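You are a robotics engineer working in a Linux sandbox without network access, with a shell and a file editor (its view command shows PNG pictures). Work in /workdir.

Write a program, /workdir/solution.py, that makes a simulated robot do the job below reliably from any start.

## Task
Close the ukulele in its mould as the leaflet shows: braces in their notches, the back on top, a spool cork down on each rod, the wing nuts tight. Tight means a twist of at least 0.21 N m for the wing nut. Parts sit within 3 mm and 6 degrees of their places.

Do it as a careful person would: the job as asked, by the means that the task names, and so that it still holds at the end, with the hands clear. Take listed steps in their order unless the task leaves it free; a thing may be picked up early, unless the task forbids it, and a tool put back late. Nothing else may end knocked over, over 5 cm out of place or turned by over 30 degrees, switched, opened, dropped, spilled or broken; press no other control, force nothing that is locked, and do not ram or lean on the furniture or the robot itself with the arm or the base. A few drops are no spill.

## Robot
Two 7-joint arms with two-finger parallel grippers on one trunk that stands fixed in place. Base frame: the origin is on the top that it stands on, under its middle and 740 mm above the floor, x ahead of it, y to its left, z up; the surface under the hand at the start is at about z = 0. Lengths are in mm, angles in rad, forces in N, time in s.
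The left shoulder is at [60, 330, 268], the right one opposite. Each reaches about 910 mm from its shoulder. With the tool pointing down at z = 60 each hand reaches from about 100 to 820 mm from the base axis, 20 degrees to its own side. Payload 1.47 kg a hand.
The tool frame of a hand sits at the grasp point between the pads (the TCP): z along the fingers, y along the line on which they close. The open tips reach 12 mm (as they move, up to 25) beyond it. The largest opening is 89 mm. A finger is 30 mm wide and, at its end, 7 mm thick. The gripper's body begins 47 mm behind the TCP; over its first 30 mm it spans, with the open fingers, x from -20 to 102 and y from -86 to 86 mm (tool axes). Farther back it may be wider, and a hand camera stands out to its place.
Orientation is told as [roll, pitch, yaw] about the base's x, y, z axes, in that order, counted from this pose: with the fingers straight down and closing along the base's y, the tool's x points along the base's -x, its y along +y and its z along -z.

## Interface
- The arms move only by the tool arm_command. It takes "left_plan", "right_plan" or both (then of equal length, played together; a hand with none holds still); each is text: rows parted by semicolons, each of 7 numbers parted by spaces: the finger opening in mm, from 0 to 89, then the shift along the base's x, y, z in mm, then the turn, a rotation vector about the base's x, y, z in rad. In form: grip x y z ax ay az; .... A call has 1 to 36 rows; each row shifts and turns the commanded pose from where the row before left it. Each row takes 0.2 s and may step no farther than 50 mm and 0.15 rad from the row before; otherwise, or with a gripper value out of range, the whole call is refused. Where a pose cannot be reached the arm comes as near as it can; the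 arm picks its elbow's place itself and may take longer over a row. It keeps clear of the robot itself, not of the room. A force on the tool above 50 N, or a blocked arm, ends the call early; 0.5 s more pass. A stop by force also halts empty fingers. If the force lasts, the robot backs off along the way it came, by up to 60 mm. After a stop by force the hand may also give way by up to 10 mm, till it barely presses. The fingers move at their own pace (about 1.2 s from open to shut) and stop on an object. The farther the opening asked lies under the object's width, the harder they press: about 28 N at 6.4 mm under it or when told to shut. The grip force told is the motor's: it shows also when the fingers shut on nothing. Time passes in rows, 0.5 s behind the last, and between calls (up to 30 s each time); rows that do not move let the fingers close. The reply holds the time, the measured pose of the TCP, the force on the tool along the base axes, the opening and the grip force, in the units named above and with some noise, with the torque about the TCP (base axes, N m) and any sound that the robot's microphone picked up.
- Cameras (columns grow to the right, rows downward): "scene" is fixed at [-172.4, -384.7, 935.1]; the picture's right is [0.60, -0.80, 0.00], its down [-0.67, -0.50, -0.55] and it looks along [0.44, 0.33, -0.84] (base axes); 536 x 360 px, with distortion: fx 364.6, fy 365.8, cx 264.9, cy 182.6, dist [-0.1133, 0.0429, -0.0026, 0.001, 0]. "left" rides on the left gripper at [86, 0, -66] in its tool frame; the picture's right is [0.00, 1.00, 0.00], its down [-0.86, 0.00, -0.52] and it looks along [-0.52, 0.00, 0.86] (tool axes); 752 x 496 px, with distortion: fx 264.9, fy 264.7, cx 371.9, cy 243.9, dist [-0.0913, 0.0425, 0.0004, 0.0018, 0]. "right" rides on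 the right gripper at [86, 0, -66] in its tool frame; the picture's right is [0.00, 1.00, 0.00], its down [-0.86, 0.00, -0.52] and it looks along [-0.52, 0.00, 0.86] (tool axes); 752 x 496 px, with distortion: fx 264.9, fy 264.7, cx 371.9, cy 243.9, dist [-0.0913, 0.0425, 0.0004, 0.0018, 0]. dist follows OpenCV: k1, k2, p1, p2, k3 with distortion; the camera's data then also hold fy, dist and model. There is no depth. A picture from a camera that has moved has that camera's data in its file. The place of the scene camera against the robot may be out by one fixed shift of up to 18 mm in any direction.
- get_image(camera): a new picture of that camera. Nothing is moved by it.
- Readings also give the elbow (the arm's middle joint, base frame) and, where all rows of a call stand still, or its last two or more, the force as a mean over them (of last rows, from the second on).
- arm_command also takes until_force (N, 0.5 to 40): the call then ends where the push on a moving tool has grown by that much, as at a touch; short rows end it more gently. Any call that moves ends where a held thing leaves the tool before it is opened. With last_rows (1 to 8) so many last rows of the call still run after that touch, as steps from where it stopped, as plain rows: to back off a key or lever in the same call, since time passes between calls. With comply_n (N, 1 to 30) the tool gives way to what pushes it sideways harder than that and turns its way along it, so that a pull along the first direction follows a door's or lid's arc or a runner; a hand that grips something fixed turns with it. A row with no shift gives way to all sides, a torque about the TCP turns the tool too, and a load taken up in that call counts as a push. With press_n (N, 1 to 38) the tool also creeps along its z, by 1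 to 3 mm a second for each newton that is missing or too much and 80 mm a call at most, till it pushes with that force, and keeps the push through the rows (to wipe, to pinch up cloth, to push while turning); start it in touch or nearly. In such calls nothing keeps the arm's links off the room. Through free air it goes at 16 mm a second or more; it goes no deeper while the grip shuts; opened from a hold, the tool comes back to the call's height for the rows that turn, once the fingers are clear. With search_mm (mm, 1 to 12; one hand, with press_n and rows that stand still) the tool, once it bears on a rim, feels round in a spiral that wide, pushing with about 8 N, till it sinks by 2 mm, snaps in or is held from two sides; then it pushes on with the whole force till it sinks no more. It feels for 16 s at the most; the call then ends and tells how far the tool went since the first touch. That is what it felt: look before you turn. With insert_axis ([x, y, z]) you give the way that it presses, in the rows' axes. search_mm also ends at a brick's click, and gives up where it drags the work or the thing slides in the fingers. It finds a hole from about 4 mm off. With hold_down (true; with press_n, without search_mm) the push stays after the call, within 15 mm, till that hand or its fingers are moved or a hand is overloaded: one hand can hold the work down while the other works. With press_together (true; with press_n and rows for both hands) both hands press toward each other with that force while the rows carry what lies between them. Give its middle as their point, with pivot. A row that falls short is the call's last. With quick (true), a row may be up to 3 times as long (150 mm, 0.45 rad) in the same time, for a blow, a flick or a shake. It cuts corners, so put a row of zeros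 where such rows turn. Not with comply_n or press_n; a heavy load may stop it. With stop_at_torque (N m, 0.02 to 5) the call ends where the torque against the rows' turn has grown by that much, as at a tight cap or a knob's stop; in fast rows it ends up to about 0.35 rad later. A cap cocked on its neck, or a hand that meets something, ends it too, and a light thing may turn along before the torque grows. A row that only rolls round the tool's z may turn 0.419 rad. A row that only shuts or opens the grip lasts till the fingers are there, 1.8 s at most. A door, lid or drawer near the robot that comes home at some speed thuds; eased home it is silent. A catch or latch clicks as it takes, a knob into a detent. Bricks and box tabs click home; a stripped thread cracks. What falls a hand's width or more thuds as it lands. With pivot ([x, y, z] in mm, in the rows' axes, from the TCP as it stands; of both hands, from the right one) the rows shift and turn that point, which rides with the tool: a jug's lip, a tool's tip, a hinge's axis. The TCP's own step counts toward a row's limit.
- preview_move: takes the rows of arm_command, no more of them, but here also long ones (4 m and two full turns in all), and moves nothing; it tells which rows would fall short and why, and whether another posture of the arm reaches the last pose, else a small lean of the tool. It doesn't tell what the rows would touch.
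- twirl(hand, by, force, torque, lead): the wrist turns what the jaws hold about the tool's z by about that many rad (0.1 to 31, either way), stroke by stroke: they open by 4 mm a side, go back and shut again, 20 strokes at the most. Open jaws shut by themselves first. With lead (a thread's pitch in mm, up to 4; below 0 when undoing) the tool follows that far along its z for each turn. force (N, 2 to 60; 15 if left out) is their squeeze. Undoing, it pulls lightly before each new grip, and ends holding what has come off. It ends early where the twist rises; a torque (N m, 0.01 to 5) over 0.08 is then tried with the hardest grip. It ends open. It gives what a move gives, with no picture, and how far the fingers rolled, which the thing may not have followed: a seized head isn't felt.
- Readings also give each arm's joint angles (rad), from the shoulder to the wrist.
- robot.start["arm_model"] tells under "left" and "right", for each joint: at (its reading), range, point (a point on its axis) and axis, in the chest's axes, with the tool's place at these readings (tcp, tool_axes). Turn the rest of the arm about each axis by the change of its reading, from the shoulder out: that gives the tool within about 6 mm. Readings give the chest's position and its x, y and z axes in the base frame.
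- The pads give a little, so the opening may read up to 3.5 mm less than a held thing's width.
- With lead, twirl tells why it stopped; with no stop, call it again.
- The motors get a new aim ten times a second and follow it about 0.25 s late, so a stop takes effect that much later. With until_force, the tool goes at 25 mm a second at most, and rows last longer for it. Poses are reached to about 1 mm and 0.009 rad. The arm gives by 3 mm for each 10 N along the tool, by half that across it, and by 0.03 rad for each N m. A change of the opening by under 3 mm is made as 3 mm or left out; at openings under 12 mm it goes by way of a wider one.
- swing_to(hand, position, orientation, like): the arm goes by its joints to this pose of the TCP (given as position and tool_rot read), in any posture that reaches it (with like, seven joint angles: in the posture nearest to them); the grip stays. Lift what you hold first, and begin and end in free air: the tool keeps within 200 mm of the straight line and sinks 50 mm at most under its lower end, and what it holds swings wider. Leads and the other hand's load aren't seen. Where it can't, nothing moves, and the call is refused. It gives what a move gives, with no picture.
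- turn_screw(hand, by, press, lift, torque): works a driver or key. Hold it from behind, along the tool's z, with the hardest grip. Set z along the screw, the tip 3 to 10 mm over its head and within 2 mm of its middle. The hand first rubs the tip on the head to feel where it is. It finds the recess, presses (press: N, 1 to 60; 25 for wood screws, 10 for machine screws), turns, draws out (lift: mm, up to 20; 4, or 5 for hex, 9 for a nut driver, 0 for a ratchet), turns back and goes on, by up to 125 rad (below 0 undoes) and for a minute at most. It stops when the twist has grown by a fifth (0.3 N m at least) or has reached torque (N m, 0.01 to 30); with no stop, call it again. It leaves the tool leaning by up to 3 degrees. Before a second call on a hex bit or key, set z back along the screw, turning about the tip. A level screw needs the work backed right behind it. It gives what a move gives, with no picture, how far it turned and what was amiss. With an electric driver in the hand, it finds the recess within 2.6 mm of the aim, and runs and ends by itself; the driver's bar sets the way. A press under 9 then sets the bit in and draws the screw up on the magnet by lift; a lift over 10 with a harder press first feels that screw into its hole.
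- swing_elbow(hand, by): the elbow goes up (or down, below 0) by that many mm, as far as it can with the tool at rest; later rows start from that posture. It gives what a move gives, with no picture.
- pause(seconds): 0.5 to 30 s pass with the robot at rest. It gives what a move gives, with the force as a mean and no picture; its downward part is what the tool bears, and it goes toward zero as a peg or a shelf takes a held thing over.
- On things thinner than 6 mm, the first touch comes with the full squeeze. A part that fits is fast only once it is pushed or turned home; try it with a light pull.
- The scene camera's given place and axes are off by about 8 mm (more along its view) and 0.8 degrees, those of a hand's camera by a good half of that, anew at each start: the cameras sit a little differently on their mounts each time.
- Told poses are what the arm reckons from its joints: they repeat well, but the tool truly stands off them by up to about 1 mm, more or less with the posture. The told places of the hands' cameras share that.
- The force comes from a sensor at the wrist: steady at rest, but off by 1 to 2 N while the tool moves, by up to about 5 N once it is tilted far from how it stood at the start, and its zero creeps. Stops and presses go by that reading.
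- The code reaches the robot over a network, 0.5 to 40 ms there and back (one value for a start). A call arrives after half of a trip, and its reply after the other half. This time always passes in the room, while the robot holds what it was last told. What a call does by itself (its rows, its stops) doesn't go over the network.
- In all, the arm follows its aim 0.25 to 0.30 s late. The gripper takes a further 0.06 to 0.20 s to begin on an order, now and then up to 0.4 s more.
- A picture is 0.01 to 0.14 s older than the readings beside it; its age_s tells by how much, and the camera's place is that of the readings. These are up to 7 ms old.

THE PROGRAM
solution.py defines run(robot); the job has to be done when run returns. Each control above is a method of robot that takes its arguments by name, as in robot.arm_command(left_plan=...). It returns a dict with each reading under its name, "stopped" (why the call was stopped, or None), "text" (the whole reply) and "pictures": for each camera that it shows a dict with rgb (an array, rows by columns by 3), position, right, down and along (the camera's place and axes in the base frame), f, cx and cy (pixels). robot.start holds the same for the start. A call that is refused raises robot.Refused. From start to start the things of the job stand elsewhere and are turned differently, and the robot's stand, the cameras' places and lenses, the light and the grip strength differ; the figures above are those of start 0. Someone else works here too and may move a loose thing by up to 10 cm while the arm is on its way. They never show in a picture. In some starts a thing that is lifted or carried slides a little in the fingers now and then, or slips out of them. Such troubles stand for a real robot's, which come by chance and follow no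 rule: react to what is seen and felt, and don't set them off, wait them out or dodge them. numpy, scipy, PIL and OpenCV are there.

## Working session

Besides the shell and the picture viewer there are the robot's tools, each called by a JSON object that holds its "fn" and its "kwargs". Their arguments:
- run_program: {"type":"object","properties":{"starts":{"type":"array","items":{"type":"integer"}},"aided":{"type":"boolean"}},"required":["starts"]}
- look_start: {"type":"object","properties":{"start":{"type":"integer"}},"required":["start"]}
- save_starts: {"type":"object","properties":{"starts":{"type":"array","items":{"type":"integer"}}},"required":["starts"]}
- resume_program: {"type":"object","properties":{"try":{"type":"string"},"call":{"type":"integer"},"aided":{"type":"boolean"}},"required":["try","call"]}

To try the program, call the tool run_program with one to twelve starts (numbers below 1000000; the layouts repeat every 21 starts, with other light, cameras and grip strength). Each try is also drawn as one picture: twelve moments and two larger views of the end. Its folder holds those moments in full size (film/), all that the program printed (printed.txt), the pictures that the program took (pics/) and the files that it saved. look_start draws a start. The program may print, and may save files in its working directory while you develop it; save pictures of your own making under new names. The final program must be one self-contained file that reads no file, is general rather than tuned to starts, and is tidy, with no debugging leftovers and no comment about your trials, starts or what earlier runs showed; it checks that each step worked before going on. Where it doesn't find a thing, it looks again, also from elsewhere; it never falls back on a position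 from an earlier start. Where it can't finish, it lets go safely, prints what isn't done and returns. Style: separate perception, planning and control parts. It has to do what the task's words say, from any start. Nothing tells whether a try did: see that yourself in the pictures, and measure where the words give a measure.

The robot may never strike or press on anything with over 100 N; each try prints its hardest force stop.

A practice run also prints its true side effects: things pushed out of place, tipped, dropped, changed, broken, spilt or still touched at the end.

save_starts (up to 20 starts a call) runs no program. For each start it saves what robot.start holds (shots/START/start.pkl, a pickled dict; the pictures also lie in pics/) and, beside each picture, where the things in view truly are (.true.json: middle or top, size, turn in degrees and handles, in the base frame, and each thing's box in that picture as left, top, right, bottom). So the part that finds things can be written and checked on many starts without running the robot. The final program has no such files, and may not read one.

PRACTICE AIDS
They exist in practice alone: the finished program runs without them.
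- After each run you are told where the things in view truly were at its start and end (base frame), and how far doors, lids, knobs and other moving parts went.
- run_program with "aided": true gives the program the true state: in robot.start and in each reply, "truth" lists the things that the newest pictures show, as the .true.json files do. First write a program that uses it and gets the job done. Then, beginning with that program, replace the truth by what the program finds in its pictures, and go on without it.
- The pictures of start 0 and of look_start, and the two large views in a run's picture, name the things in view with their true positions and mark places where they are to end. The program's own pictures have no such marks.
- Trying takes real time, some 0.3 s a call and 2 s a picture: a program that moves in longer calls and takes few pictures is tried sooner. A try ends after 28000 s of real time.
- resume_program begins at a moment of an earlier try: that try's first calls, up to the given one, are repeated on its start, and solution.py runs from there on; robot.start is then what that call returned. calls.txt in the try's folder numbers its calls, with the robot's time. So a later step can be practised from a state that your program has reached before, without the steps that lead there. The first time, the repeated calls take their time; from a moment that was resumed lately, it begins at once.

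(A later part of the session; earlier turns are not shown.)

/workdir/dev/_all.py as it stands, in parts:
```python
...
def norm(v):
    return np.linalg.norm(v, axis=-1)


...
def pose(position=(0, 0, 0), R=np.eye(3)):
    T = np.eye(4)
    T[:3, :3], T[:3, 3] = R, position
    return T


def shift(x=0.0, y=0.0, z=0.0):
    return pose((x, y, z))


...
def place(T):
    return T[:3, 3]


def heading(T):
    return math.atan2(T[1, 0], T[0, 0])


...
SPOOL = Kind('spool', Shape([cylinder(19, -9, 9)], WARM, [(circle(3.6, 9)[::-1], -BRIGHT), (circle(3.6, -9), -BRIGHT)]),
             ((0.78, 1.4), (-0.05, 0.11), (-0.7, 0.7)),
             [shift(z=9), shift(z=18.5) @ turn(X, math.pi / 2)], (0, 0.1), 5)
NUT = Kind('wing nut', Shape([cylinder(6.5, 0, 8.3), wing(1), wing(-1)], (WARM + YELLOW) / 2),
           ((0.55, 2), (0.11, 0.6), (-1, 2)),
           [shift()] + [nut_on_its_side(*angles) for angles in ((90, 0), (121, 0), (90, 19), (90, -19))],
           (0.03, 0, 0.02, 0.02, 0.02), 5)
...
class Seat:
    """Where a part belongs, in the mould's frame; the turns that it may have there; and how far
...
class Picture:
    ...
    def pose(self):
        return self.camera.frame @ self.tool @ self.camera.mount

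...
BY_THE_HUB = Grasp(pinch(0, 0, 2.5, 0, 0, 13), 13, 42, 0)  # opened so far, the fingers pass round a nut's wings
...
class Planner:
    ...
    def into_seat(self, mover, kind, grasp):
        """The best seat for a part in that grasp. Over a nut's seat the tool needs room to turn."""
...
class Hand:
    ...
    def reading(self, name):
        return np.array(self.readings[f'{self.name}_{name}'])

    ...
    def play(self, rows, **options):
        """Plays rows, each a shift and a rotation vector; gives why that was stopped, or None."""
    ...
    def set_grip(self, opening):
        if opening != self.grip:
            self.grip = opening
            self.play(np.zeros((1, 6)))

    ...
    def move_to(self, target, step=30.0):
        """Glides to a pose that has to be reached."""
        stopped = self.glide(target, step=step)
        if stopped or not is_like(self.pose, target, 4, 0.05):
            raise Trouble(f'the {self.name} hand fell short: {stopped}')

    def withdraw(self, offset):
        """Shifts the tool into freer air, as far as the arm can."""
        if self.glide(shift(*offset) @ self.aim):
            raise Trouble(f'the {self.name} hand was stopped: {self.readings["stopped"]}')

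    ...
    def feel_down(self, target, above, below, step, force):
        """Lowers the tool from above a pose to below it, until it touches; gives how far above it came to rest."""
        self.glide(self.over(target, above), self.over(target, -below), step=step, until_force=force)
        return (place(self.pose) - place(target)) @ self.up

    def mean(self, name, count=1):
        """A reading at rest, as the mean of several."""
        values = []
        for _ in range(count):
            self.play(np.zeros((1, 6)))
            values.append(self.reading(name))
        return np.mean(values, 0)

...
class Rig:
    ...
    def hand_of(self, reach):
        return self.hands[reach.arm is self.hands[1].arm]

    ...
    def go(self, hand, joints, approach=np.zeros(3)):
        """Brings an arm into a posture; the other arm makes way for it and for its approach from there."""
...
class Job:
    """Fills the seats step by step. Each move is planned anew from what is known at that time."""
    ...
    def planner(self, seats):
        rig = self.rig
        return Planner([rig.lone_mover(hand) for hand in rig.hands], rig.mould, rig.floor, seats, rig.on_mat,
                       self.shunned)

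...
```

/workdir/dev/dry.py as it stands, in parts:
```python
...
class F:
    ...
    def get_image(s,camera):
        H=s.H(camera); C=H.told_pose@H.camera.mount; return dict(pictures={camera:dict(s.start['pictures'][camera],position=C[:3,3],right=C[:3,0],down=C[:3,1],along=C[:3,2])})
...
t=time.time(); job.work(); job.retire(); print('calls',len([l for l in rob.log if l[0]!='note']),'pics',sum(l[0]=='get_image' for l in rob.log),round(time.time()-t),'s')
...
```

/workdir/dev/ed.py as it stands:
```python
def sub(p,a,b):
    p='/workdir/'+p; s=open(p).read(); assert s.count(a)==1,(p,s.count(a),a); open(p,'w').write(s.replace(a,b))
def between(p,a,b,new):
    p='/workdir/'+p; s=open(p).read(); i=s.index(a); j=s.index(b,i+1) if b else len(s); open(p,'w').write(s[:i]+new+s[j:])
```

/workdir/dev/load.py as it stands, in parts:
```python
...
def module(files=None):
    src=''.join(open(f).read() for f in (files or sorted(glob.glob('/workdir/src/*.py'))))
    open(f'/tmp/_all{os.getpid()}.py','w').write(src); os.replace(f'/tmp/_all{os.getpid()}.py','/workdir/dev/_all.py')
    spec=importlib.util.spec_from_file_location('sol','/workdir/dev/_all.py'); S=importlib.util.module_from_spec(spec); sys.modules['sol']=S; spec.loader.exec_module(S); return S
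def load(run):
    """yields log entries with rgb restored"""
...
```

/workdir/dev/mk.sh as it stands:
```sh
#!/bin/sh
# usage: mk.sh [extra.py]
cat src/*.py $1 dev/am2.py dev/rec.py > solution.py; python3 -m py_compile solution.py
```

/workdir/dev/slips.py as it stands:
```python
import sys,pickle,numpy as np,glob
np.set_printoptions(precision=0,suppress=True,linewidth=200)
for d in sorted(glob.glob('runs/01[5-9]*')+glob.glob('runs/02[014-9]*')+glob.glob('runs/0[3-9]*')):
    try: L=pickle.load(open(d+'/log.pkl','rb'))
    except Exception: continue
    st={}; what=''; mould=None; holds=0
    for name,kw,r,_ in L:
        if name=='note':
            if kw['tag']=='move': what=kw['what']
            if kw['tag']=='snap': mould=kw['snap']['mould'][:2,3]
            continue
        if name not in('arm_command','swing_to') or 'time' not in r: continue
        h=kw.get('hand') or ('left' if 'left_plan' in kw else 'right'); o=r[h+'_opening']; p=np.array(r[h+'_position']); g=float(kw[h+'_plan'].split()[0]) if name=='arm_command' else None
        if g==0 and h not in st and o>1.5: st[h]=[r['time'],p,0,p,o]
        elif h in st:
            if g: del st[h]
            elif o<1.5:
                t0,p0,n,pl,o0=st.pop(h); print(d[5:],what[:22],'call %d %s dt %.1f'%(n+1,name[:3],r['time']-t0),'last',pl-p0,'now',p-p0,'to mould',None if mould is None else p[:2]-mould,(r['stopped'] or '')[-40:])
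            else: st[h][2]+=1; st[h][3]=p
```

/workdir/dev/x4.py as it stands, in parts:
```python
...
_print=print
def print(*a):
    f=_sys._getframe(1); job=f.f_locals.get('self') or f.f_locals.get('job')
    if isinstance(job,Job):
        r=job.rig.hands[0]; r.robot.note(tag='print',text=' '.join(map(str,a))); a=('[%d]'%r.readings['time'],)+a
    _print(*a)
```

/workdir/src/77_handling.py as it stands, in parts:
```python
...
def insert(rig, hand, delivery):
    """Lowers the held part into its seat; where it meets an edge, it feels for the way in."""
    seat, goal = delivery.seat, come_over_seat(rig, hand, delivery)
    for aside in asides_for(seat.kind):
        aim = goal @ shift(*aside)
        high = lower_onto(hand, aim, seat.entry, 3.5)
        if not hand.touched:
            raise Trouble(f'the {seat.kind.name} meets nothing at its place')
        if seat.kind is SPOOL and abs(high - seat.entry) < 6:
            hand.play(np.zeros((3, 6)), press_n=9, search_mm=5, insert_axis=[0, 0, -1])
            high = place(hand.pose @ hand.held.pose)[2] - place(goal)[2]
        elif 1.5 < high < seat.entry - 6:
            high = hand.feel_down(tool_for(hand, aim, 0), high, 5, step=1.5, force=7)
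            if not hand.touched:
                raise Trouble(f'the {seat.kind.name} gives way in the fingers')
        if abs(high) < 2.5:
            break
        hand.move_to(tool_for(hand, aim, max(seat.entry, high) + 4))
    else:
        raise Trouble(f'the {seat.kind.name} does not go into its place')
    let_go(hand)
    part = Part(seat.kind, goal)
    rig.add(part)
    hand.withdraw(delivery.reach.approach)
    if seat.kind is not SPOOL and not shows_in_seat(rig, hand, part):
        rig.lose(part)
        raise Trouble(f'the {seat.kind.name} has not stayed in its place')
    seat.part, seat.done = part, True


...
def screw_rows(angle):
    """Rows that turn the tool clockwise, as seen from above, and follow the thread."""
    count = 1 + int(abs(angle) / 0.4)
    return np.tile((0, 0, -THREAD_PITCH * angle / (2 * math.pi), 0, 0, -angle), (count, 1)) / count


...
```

View /workdir/v/see.png

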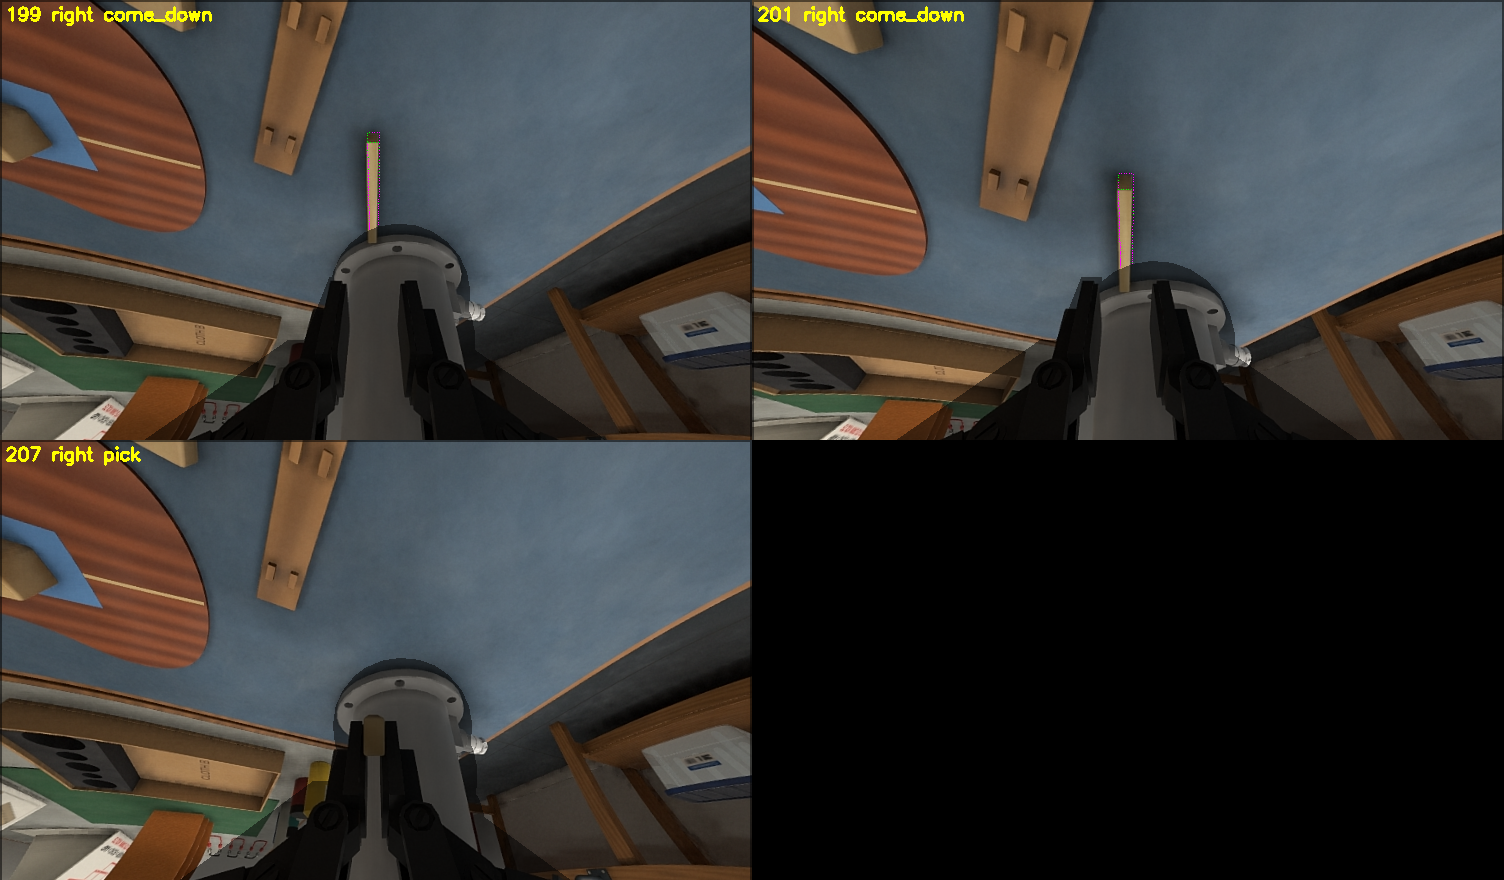

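```bash
cd /workdir && export OMP_NUM_THREADS=1 OPENBLAS_NUM_THREADS=1 && python3 dev/slips.py | sed 's/\] [a-z; ]*$/]/' | sed 's/  */ /g' | cut -c1-130 | grep -v start80
```

```text
017_start44 wing nut0 [318 300] r call 1 arm dt 1.6 last [0. 0. 0.] now [-0. 0. 89.] to mould [-40. 259.]
017_start44 wing nut1 [ 574 -318] call 3 swi dt 5.2 last [-65. 66. 113.] now [-136. 110. 89.] to mould [ 83. -249.]
017_start49 wing nut1 [111 -9] r call 1 arm dt 1.0 last [0. 0. 0.] now [-3. -2. 36.] to mould [-251. -50.]
017_start50 wing nut0 [358 310] l call 1 arm dt 1.4 last [0. 0. 0.] now [-0. -0. 80.] to mould [ -1. 269.]
017_start50 wing nut0 [358 310] l call 2 swi dt 3.9 last [ 0. 0. 90.] now [ 12. -124. 128.] to mould [ 11. 148.]
017_start50 wing nut1 [482 334] l call 2 swi dt 3.4 last [-0. -0. 91.] now [-15. -16. 74.] to mould [128. 287.]
017_start50 wing nut1 [344 267] l call 3 swi dt 8.0 last [-22. 34. 80.] now [35. 62. 86.] to mould [ 2. 279.]
018_start54 wing nut1 [483 138] l call 3 swi dt 5.8 last [ -8. 376. 134.] now [-293. 517. 68.] to mould None e commanded pose is n
019_start61 wing nut0 [308 410] l call 1 arm dt 1.6 last [0. 0. 0.] now [-6. -2. -2.] to mould [ -11. -148.]
019_start64 long brace0 [240 24] call 1 arm dt 1.6 last [0. 0. 0.] now [ 0. 1. 90.] to mould [-128. -46.]
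019_start76 wing nut4 [ 431 -186] call 1 arm dt 1.2 last [0. 0. 0.] now [-2. 0. 64.] to mould [ 93. -234.]
019_start78 wing nut3 [376 251] l call 2 swi dt 3.7 last [-0. 0. 91.] now [-34. 13. 69.] to mould [ 45. 292.]
019_start78 wing nut4 [372 268] l call 2 swi dt 4.6 last [-1. 0. 87.] now [ 3. 20. 72.] to mould [ 73. 277.]
019_start78 wing nut3 [368 253] l call 4 arm dt 8.5 last [-34. -64. 94.] now [-34. -64. 37.] to mould [ 38. 216.]
019_start79 wing nut0 [ 439 -116] call 1 arm dt 1.1 last [0. 0. 0.] now [ 0. -9. -3.] to mould [110. -63.]
019_start79 wing nut4 [399 424] l call 1 arm dt 1.0 last [0. 0. 0.] now [-2. 0. 41.] to mould [ 62. 290.]
021_start46 wing nut1 [ 126 -232] call 1 arm dt 0.9 last [0. 0. 0.] now [-1. 1. 20.] to mould None e commanded pose is now the mea
021_start46 wing nut4 [ 230 -135] call 3 arm dt 6.2 last [-75. 30. 93.] now [-76. 29. 33.] to mould None e commanded pose is now t
021_start48 wing nut3 [103 -65] l call 2 swi dt 3.2 last [-0. 0. 90.] now [119. -67. 74.] to mould None e commanded pose is now th
021_start51 wing nut2 [ 570 -341] call 1 arm dt 1.1 last [0. 0. 0.] now [-4. -0. 49.] to mould None e commanded pose is now the me
028_start102 wing nut1 [ 411 -233] call 3 swi dt 6.0 last [145. -33. 184.] now [134. -48. 146.] to mould [ 197. -302.]
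028_start102 wing nut2 [ 485 -230] call 1 arm dt 1.7 last [0. 0. 0.] now [ -0. -0. 130.] to mould [ 117. -261.]
028_start103 back0 [324 427] l c1.6 call 2 swi dt 2.4 last [ -0. 0. 130.] now [ -0. 0. 130.] to mould [-33. 294.]
028_start103 wing nut0 [278 -80] l call 1 arm dt 1.3 last [0. 0. 0.] now [-0. -0. 85.] to mould [ -80. -218.]
028_start103 wing nut0 [308 410] l call 2 swi dt 4.4 last [ 0. -0. 90.] now [ 55. -49. 126.] to mould [ 4. 222.]
028_start96 wing nut3 [225 359] r call 1 arm dt 1.5 last [0. 0. 0.] now [-1. -2. 84.] to mould [-134. 16.]
028_start98 wing nut1 [406 294] l call 3 swi dt 7.6 last [ 65. 168. 194.] now [-340. 480. 93.] to mould [-285. 267.]
028_start98 wing nut1 [492 488] l call 3 swi dt 6.2 last [ 12. -154. 166.] now [ -93. -236. 97.] to mould [ 41. -235.]
```

```bash
cd /workdir && cat src/50_find.py
```

```text
# ======================================================================================
# Perception: the mould and the parts
# ======================================================================================

BOARD_COLOUR = ((0.55, 1.5), (-0.3, 0.15), (-2, 1))


def learn_mat_colour(camera, pictures):
    """The mat is the bluest colour that fills much of the pictures."""
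    log = np.log(np.concatenate([cv2.blur(p.rgb, (4, 4))[::4, ::4][p.clear[::4, ::4] > 0] for p in pictures]) + 12.0)
    blue = log[:, 2] - log[:, 0]
    counts, bins = np.histogram(blue, np.arange(-0.5, 1, 0.01))
    counts = gaussian_filter1d(counts / len(blue), 2)
    peaks = np.flatnonzero((counts > 0.005) & (counts >= np.maximum(np.roll(counts, 1), np.roll(counts, -1))))
    camera.mat_colour = np.median(log[abs(blue - bins[peaks[-1]]) < 0.04], 0)
    for picture in pictures:
        picture.develop()


def peaks_of(score, least, apart, most):
    """The cells of the highest local maxima."""
    tops = np.argwhere((score > least) & (score >= cv2.dilate(score, np.ones((apart, apart), np.uint8))))
    kept = []
    for cell in tops[np.argsort(-score[tuple(tops.T)])][:200]:
        if len(kept) < most and all(abs(cell - other).max() > apart / 2 for other in kept):
            kept.append(cell)
    return [tuple(cell) for cell in kept]


def outline_matches(likeness, seen, grid, outline, yaws, rim, least, most):
    """Places where an outline, filled, covers the colour while a rim around it doesn't.

    Gives (score, spot) pairs; a perfect match scores 1."""
    reach = int((norm(outline).max() + rim) / grid.step) + 2
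    margin = 2 * int(rim / grid.step) + 1
    best, best_yaw = np.zeros(grid.shape, np.float32), np.zeros(grid.shape)
    for yaw in yaws:
        inside = np.zeros((2 * reach + 1,) * 2, np.uint8)
        corners_at = carry(turn(Z, yaw), outline)[:, 1::-1] / grid.step + reach
        cv2.fillPoly(inside, [np.rint(corners_at * 16).astype(np.int32)], 1, shift=4)
        around = cv2.dilate(inside, cv2.getStructuringElement(cv2.MORPH_ELLIPSE, (margin, margin))) - inside
        kernel = (inside / inside.sum() - around / around.sum()).astype(np.float32)
        score = cv2.filter2D(likeness + np.float32(0.3) * ~seen, -1, kernel, borderType=cv2.BORDER_REPLICATE)
        best_yaw[score > best], best = yaw, np.maximum(best, score)
    return [(best[cell], shift(*grid.xy[cell]) @ turn(Z, best_yaw[cell]))
            for cell in peaks_of(best, least, 2 * int(12 / grid.step) + 1, most)]


def around(xy, radius, step):
    return Grid(np.array(xy[:2]) - radius, np.array(xy[:2]) + radius, step)


def find_mould(pictures):
    """The mould's pose, roughly, or None."""
    outline = np.array([(-112, -155, 0), (-112, 155, 0), (112, 155, 0), (112, -155, 0)], float)
    best, least = None, 0.5
    for picture in pictures:
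        grid = around(place(picture.pose), 600, 5)
        likeness, seen = picture.likeness(BOARD_COLOUR, grid.at(BOARD_TOP))
        for _, spot in outline_matches(likeness, seen, grid, outline, np.radians(range(0, 180, 5)), 25, 0.35, 2):
            for guess in (spot, spot @ turn(Z, math.pi)):
                T = guess @ twist(fit(MOULD, [picture], lambda v, p: inverse(p.pose) @ guess @ twist(v),
                                      (15, 15, 8, 0.01, 0.01, 0.1), (14, 10, 6, 4, 2, 2)))
                belief = agreement(Shape([], WARM, MOULD.lines), picture, T)
                if belief > least:
                    best, least = shift(*place(T)[:2]) @ turn(Z, heading(T)), belief
    return best


def calibrate(camera, pictures, mould):
    """Fits a camera's place on its hand and the mould's pose, as that hand reckons it.

    The fingers tell best where the camera sits, and the mould from several sides which way it looks."""
    tips = shift(z=finger_reach(pictures[0].opening))

    def mount(v):
        return tips @ twist(v) @ inverse(tips) @ camera.mount

    def fit_to_mould(spread, reaches):
        v = fit(MOULD, pictures, lambda v, p: inverse(p.tool @ mount(v[4:])) @ mould @ shift(*v[:3]) @ turn(Z, v[3]),
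                spread, reaches)
        return mount(v[4:]), mould @ shift(*v[:3]) @ turn(Z, v[3])

    camera.mount, mould = fit_to_mould((6, 6, 0.01, 0.03, 3, 3, 5, 0.007, 0.007, 0.007), (14, 10, 6, 4, 3, 2))
    camera.mount = mount(fit(fingers(pictures[0].opening), [picture.with_fingers() for picture in pictures],
                             lambda v, p: inverse(mount(v)), (2, 2, 2, 1e-4, 1e-4, 1e-4), (6, 4, 3, 2, 2)))
    camera.mount, mould = fit_to_mould((2, 2, 2, 0.005, 0.003, 0.003, 0.003, 0.005, 0.005, 0.005), (4, 3, 2, 2))
    for picture in pictures:
        picture.develop()
    return mould


class Floor:
    """The mat and the flat tops over it, each an outline with its height, from the lowest up."""

    def __init__(self, tops=()):
        self.tops = [(outline[:, :2].astype(np.float32), height) for outline, height in tops]

    def height(self, points):
        height = np.zeros(len(points))
        for outline, top in self.tops:
            height[[cv2.pointPolygonTest(outline, xy, False) > 0 for xy in points[:, :2].tolist()]] = top
        return height

    def level_spot(self, near):
        """The level frame on the top that lies under a pose."""
        return shift(*place(near)[:2], self.height(place(near)[None])[0]) @ turn(Z, heading(near))

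    def spot(self, kind, near):
        """The frame under a part that has settled about there; a brace may lean from one top to another."""
        if kind not in BRACES:
            return self.level_spot(near)
        level = shift(*place(near)[:2]) @ turn(Z, heading(near))
        run = np.linspace(0.5, kind.length / 2, 40)
        behind, ahead = (self.height(carry(level, side * run[:, None] * X)) for side in (-1, 1))
        slopes = (ahead - behind[:, None]) / (run + run[:, None])
        middles = behind[:, None] + slopes * run[:, None]
        return level @ shift(z=middles.max()) @ turn(Y, -math.atan(slopes.flat[middles.argmax()]))


def refine(part, pictures, floor, reaches=(8, 5, 3, 2, 2)):
    """Moves a lying part to where the pictures show it."""
    kind, rest = part.kind, part.kind.rests[part.rest]
    spread = (8, 8, 0.5, 0.04, 0.015, 0.2) if kind in BRACES else (8, 8, 0.4, 0.01, 0.01, 0.3)
    for stage in (reaches[:-2], reaches[-2:]):
        spot = floor.spot(kind, part.spot)
        values = fit(kind.shape, pictures, lambda v, p: inverse(p.pose) @ spot @ twist(v) @ rest, spread, stage)
        part.pose = spot @ twist(values) @ rest
    part.belief = np.mean([agreement(kind.shape, picture, part.pose) for picture in pictures]) - kind.doubts[part.rest]
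    if kind in BRACES:  # a lean to one side is hard to tell, and the pads take it out anyway
        part.pose = part.pose @ turn(X, -values[3])
    return part


def seen_from_above(pictures, colour, points):
    """How well the pictures fit a colour at some points, and whether any shows them; steep views count most."""
    total = weights = 0.0
    for picture in pictures:
        likeness, seen = picture.likeness(colour, points)
        weight = seen * unit(place(picture.pose) - points)[..., 2] ** 12
        total, weights = total + weight * likeness, weights + weight
    return (total / np.maximum(weights, 1e-9)).astype(np.float32), weights > 0


def best_views(pictures, points, count):
    """The nearest and steepest pictures that show the points, taken from different places."""
    def merit(picture):
        sight = place(picture.pose) - points.mean(0)
        return picture.shows(picture.project(points)).mean() ** 3 * unit(sight)[2] ** 3 / norm(sight)

    views = []
    for picture in sorted((picture for picture in pictures if merit(picture) > 0), key=merit, reverse=True):
        if all(norm(place(picture.pose) - place(view.pose)) > 40 for view in views):
            views.append(picture)
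    return views[:count]


def brace_at(spot, pictures, height, kinds, lengths):
    """The kind of brace that fits a pale bar best, its spot (at most so many lengths away), and a score."""
    run, matches = np.arange(-200.0, 201.0), []
    lines = [spot @ turn(Z, yaw) @ shift(0, side) for yaw in np.radians((-3, -1.5, 0, 1.5, 3)) for side in (-1.5, 0, 1.5)]
    (pale, shown), (left, _), (right, _) = (
        seen_from_above(pictures, BRACES[0].colour, np.array([carry(line, run[:, None] * X + (0, side, height))
                                                              for line in lines])) for side in (0, 9, -9))
    profiles = np.where(shown, np.clip(3 * (pale - np.minimum(left, right)) - 1, -1, 1), -0.3)
    for (line, profile), kind in itertools.product(zip(lines, profiles), kinds):
        scores = np.convolve(profile, np.ones(int(kind.length)), 'same') * (abs(run) < lengths * kind.length)
        matches.append((kind, line @ shift(run[scores.argmax()]), scores.max()))
    return max(matches, key=lambda match: match[2])


def guesses_in(pictures, kind, grid, level, allowed):
    """For each likely place of such a part on a top of that level, its score and the ways it may lie there."""
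    def matches(height, outline, yaws, rim, least):
        likeness, seen = seen_from_above(pictures, kind.colour, grid.at(level + height))
        return [(min(1, score / least / 2), spot) for score, spot in
                outline_matches(likeness, seen, grid, outline, np.radians(yaws), rim, least, 30) if allowed(place(spot))]

    if kind in BRACES:
        bar = convex_outline(corners((-40, 40), (-2.5, 2.5), (0,)))
        bars = [brace_at(spot, pictures, level + 12, BRACES, 0.5) for _, spot in matches(12, bar, range(0, 180, 4), 9, 0.25)]
        return [(score / like.length, [Part(like, spot @ rest, i) for i, rest in enumerate(like.rests)])
                for like, spot, score in sorted(bars, key=lambda bar: -bar[2]) if score > 0.5 * like.length]
    if kind is BRACE_REST:
        found, yaws = matches(4, convex_outline(kind.points), range(0, 180, 2), 14, 0.3)[:2], [0]
    elif kind is BACK:
        found, yaws = matches(2, body_line(4, 0), range(0, 360, 6), 16, 0.35)[:2], [0, 180]
    elif kind is SPOOL:
        found, yaws = matches(14, circle(17), [0], 12, 0.4)[:10], range(0, 180, 30)
    else:
        found, yaws = matches(7, circle(14), [0], 12, 0.13)[:10], range(0, 360, 30)
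    return [(score, [Part(kind, spot @ turn(Z, math.radians(yaw)) @ rest, i) for i, rest in enumerate(kind.rests)
                     for yaw in (yaws[:1] if kind is SPOOL and not i else yaws)]) for score, spot in found]


def overlaps(a, b):
    """Whether two findings stand for the same part."""
    if a.kind in BRACES and b.kind in BRACES:
        along, across = abs(carry(inverse(a.spot), place(b.spot))[:2])
        return along < a.kind.length / 2 + 30 and across < 8 and abs(a.spot[:3, 0] @ b.spot[:3, 0]) > 0.97
    return a.kind is b.kind and norm(place(a.pose) - place(b.pose)) < a.kind.length / 2


def find_parts(kind, pictures, grid, floor, level):
    """The parts of a kind (of any length, for braces) within a grid and on tops of about that level, surest first."""
    def allowed(point):
        return abs(floor.height(point[None])[0] - level) < 5

    found = []
    for score, guesses in guesses_in(pictures, kind, grid, level, allowed):
        if any(overlaps(part, guesses[0]) for part in found):
            continue
        views = best_views(pictures, guesses[0].points + level * Z, 4)
        if not views:
            continue
        guesses = sorted((refine(guess, views[:3], floor, (6, 4, 2)) for guess in guesses), key=lambda g: -g.belief)
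        views = sorted(views, key=lambda view: -agreement(guesses[0].kind.shape, view, guesses[0].pose))[:3]
        part = max((refine(guess, views, floor, (4, 3, 2, 2)) for guess in guesses[:4]), key=lambda g: g.belief)
        part.belief *= score
        if kind is BRACE_REST:
            part.pose = floor.level_spot(part.pose)
        if part.belief > 0.5 and not any(overlaps(other, part) for other in found):
            found.append(part)
    return sorted(found, key=lambda part: -part.belief)
```

```bash
cd /workdir && export OMP_NUM_THREADS=1 OPENBLAS_NUM_THREADS=1 && python3 dev/lg.py 028_start104 | sed -n '14,40p' | tr '\n' ';'; echo; python3 dev/lg.py 028_start104 1170 1232 | cut -c1-135 | tail -24
```

```text
428 snap12 wing nut1 [ 132 -232] r c6.6 stand;450 snap13 wing nut0 [ 559 -281] r c1.1 seat;578 snap14 wing nut1 [ 112 -114] l c6.2 stand;605 snap15 wing nut0 [319 299] r c1.5 seat;741 snap16 wing nut1 [ 42 -92] l c7.5 stand;771 snap17 wing nut0 [409 309] l c0.7 seat;896 snap18 wing nut1 [ 377 -246] l c8.3 stand;923 snap19 wing nut0 [319 299] r c2.1 seat;1060 snap20 wing nut2 [ 312 -187] r c8.7 stand;1070 snap21 wing nut2 [ 320 -192] r c11.1 stand;1096 snap22 wing nut0 [ 559 -281] r c1.8 seat;1230   !! The ukulele is closed and clamped.;
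1210.3 r arm 1 g0 d[ 0.  0. -0.] a-0.16  -> [431.4 118.6 120.4] y-1.41 o13.2 F[0.4 0.6 0.2] Tz0.40 
1211.1 r arm 1 g0 d[0. 0. 0.] a0.00  -> [431.4 118.6 120.4] y-1.41 o13.2 F[-0.6 -1.3  0.9] Tz0.20 
1211.8 r arm 1 g0 d[0. 0. 0.] a0.00  -> [431.4 118.6 120.4] y-1.41 o13.2 F[ 0.  -0.5  0.2] Tz0.18 
1212.5 r arm 1 g0 d[0. 0. 0.] a0.00  -> [431.4 118.6 120.4] y-1.41 o13.2 F[-0.8 -0.7  0.5] Tz0.21 
1213.3 r arm 1 g0 d[0. 0. 0.] a0.00  -> [431.4 118.7 120.4] y-1.41 o13.2 F[-0.8 -0.8  0.6] Tz0.23 
1214.0 r arm 1 g0 d[ 0.  0. -0.] a-0.20  -> [431.4 118.7 120.4] y-1.60 o13.7 F[-0.6 -1.1  0.7] Tz0.48 
1214.8 r arm 1 g0 d[0. 0. 0.] a0.00  -> [431.4 118.7 120.4] y-1.61 o13.7 F[-0.4 -0.7  0.4] Tz0.35 
1215.5 r arm 1 g0 d[0. 0. 0.] a0.00  -> [431.4 118.8 120.4] y-1.61 o13.2 F[-0.3  0.1  0.3] Tz0.40 
1216.2 r arm 1 g0 d[0. 0. 0.] a0.00  -> [431.4 118.8 120.4] y-1.61 o13.2 F[0.2 0.6 0.4] Tz0.32 
1217.0 r arm 1 g0 d[0. 0. 0.] a0.00  -> [431.4 118.8 120.4] y-1.61 o13.2 F[-0.1 -0.3  0.3] Tz0.21 
1217.7 r arm 1 g0 d[ 0.  0. -0.] a-0.13  -> [431.5 118.9 120.4] y-1.73 o13.7 F[2.2 1.3 0.1] Tz0.57 
1218.4 r arm 1 g0 d[0. 0. 0.] a0.00  -> [431.5 118.9 120.4] y-1.74 o13.7 F[1.5 1.  0.3] Tz0.46 
1219.2 r arm 1 g0 d[0. 0. 0.] a0.00  -> [431.6 118.9 120.5] y-1.74 o13.7 F[1.9 1.8 0.1] Tz0.48 
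1219.9 r arm 1 g0 d[0. 0. 0.] a0.00  -> [431.6 118.9 120.5] y-1.74 o13.7 F[1.8 1.3 0.1] Tz0.34 
1220.6 r arm 1 g0 d[0. 0. 0.] a0.00  -> [431.6 118.9 120.4] y-1.74 o13.7 F[1.8 2.1 0.2] Tz0.33 
1221.4 r arm 1 g0 d[ 0.  0. -0.] a-0.04  -> [431.5 118.9 120.5] y-1.77 o13.7 F[2.9 2.3 0.3] Tz0.60 
1222.1 r arm 1 g0 d[0. 0. 0.] a0.00  -> [431.5 118.9 120.4] y-1.78 o13.7 F[2.6 1.8 0.2] Tz0.49 
1222.8 r arm 1 g0 d[0. 0. 0.] a0.00  -> [431.5 118.8 120.4] y-1.78 o13.7 F[ 2.4  2.6 -0.1] Tz0.49 
1223.6 r arm 1 g0 d[0. 0. 0.] a0.00  -> [431.5 118.8 120.4] y-1.78 o13.7 F[2.4 2.5 0.2] Tz0.48 
1224.3 r arm 1 g0 d[0. 0. 0.] a0.00  -> [431.6 118.8 120.4] y-1.78 o13.7 F[2.1 0.7 0.4] Tz0.33 
1226.2 r arm 1 g42 d[0. 0. 0.] a0.00  -> [431.6 118.9 120.4] y-1.79 o42.0 F[-0.4 -0.4  0.4] Tz-0.02 
1227.3 r arm 3 g42 d[ 0.  0. 90.] a0.00  -> [430.7 117.7 209.6] y-1.80 o42.0 F[-0.3 -0.9 -0.1] Tz-0.02 
1230.1 r swi  -> [ 440.5 -329.9  398.6] y3.14 o42.0 F[-0.4 -0.3  0.4] Tz-0.01 
1230   !! The ukulele is closed and clamped.
```

```bash
cd /workdir && export OMP_NUM_THREADS=1 OPENBLAS_NUM_THREADS=1 && cat > dev/sp1.py <<'E'
import sys,pickle,numpy as np,glob
# spool insertions: first touch, search result
n=0;m=0
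for f in sorted(glob.glob('runs/019*/log.pkl')+glob.glob('runs/028*/log.pkl')):
    L=pickle.load(open(f,'rb')); what=''; s=''
    for name,kw,r,_ in L:
        if name=='note':
            if kw['tag']=='move': what=kw['what']; n+=what.startswith('spool') and what.endswith('seat')
            continue
        if name=='arm_command' and 'search_mm' in kw:
            h='left' if 'left_plan' in kw else 'right'; d=np.array(r[h+'_position'])-p; s+=' [%s %.1f %.1f %.1f]'%(h[0],*d); m+=1
        if name=='arm_command' and 'time' in r: p=np.array(r[('left' if 'left_plan' in kw else 'right')+'_position'])
    print(f[5:17],s)
print(n,m)
E
python3 dev/sp1.py
```

```text
019_start60/  [r 0.0 1.5 -22.6]
019_start61/  [l 0.6 -0.1 -24.0] [r -0.4 -0.2 -23.3]
019_start64/ 
019_start74/  [l 0.4 0.8 -22.6] [r -0.8 1.5 -23.0] [r -1.0 -1.2 -22.9]
019_start75/ 
019_start76/ 
019_start78/  [l -0.9 -0.4 -22.7] [l -1.6 -0.1 -23.5] [l -0.5 -0.6 -23.2]
019_start79/  [l 0.6 0.9 -24.9] [l 1.4 0.8 -24.4] [l 0.6 1.0 -24.3] [l -0.8 -1.5 -23.1]
019_start80/ 
028_start102  [r 0.2 0.4 -24.4] [l -0.8 1.6 -23.4] [l 0.3 0.3 -24.5]
028_start103  [l -0.6 0.3 -23.6] [l -0.7 0.8 -23.7] [r -0.7 -0.4 -23.4]
028_start104  [r -1.1 -1.5 -24.6]
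028_start85/  [l -1.6 0.5 -22.5] [l -0.1 0.7 -23.9]
028_start90/  [r -0.7 1.4 -24.2] [r 0.4 1.2 -23.2] [r -0.3 0.6 -24.6] [l 1.9 -0.1 -25.8] [l 1.0 -0.6 -24.2] [l 0.8 0.8 -23.6] [r 0.6 -0.7 -22.6]
028_start92/  [l -1.0 1.0 -23.2]
028_start96/  [l 1.3 2.4 -24.2]
028_start98/  [l -0.8 0.2 -23.4]
79 32
```

```bash
cd /workdir && export OMP_NUM_THREADS=1 OPENBLAS_NUM_THREADS=1 && cat > /tmp/e.py <<'E'
import sys; sys.path.insert(0,'/workdir/dev')
from ed import *
sub('src/77_handling.py','''        if abs(high) < 2.5:
            break
''','''        if (-6 if seat.kind is SPOOL else -2.5) < high < 2.5:  # the search can push a spool up between the pads
            break
''')
E
python3 /tmp/e.py; cat > dev/x10.py <<'E'
# experiment: at the end grip each nut again and twist it to 0.3 N m; does it turn?
_retire=Job.retire
def _retire2(job):
    rig=job.rig; out=[]
    def true_yaw(h,p):
        r=h.robot.get_image(camera=h.name); tr=r.get('truth') or []; tr=tr['things'] if isinstance(tr,dict) else tr
        c=[t for t in tr if 'nut' in t['name'] and norm(np.array(t['centre'][:2])-p[:2])<10]
        return c[0]['yaw'] if c else np.nan
    try:
      for seat in job.steps[-1] if not job.open_seats else ():
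        s=Seat(NUT,seat.pose,heading(seat.part.pose)-heading(rig.mould)+np.array((0,math.pi)),0); PL=job.planner([s])
        ds=[d for d in (PL.into_seat(m,NUT,BY_THE_HUB) for m in PL.movers) if d]
        if not ds: out.append('-'); continue
        reach=min(ds,key=lambda d:d.cost).reach; h=rig.hand_of(reach)
        start=pose(place(seat.part.pose@BY_THE_HUB.tool),reach.pose[:3,:3]); h.set_grip(42); rig.go(h,reach.joints,reach.approach); h.move_to(shift(z=35)@start)
        y0=true_yaw(h,place(start)); h.feel_down(start,20,0,4,4); zero=h.reading('ft_torque')[2]; h.set_grip(0); a=0; felt=0
        while felt<0.3 and a<0.6:
            h.play(screw_rows(0.04)); a+=0.04; felt=h.mean('ft_torque',2)[2]-zero
        h.set_grip(42); h.withdraw(35*Z); y1=true_yaw(h,place(start)); h.withdraw(55*Z); out.append('%.2f rad %.2f Nm turned %.0f'%(a,felt,(y0-y1+90)%180-90))
    except Trouble as e: out.append(str(e))
    _print('regrip:',' | '.join(out)); _retire(job)
Job.retire=_retire2
E
sh dev/mk.sh "dev/x4.py dev/x10.py"; python3 dev/dry.py 23 2>&1 | tail -5
```

```text
    t=time.time(); job.work(); job.retire(); print('calls',len([l for l in rob.log if l[0]!='note']),'pics',sum(l[0]=='get_image' for l in rob.log),round(time.time()-t),'s')
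                   ~~~~~~~~^^
  File "/workdir/solution.py", line 2490, in work
    raise Trouble(f'no {seats[0].kind.name} gets into its place')
sol.Trouble: no wing nut gets into its place
```

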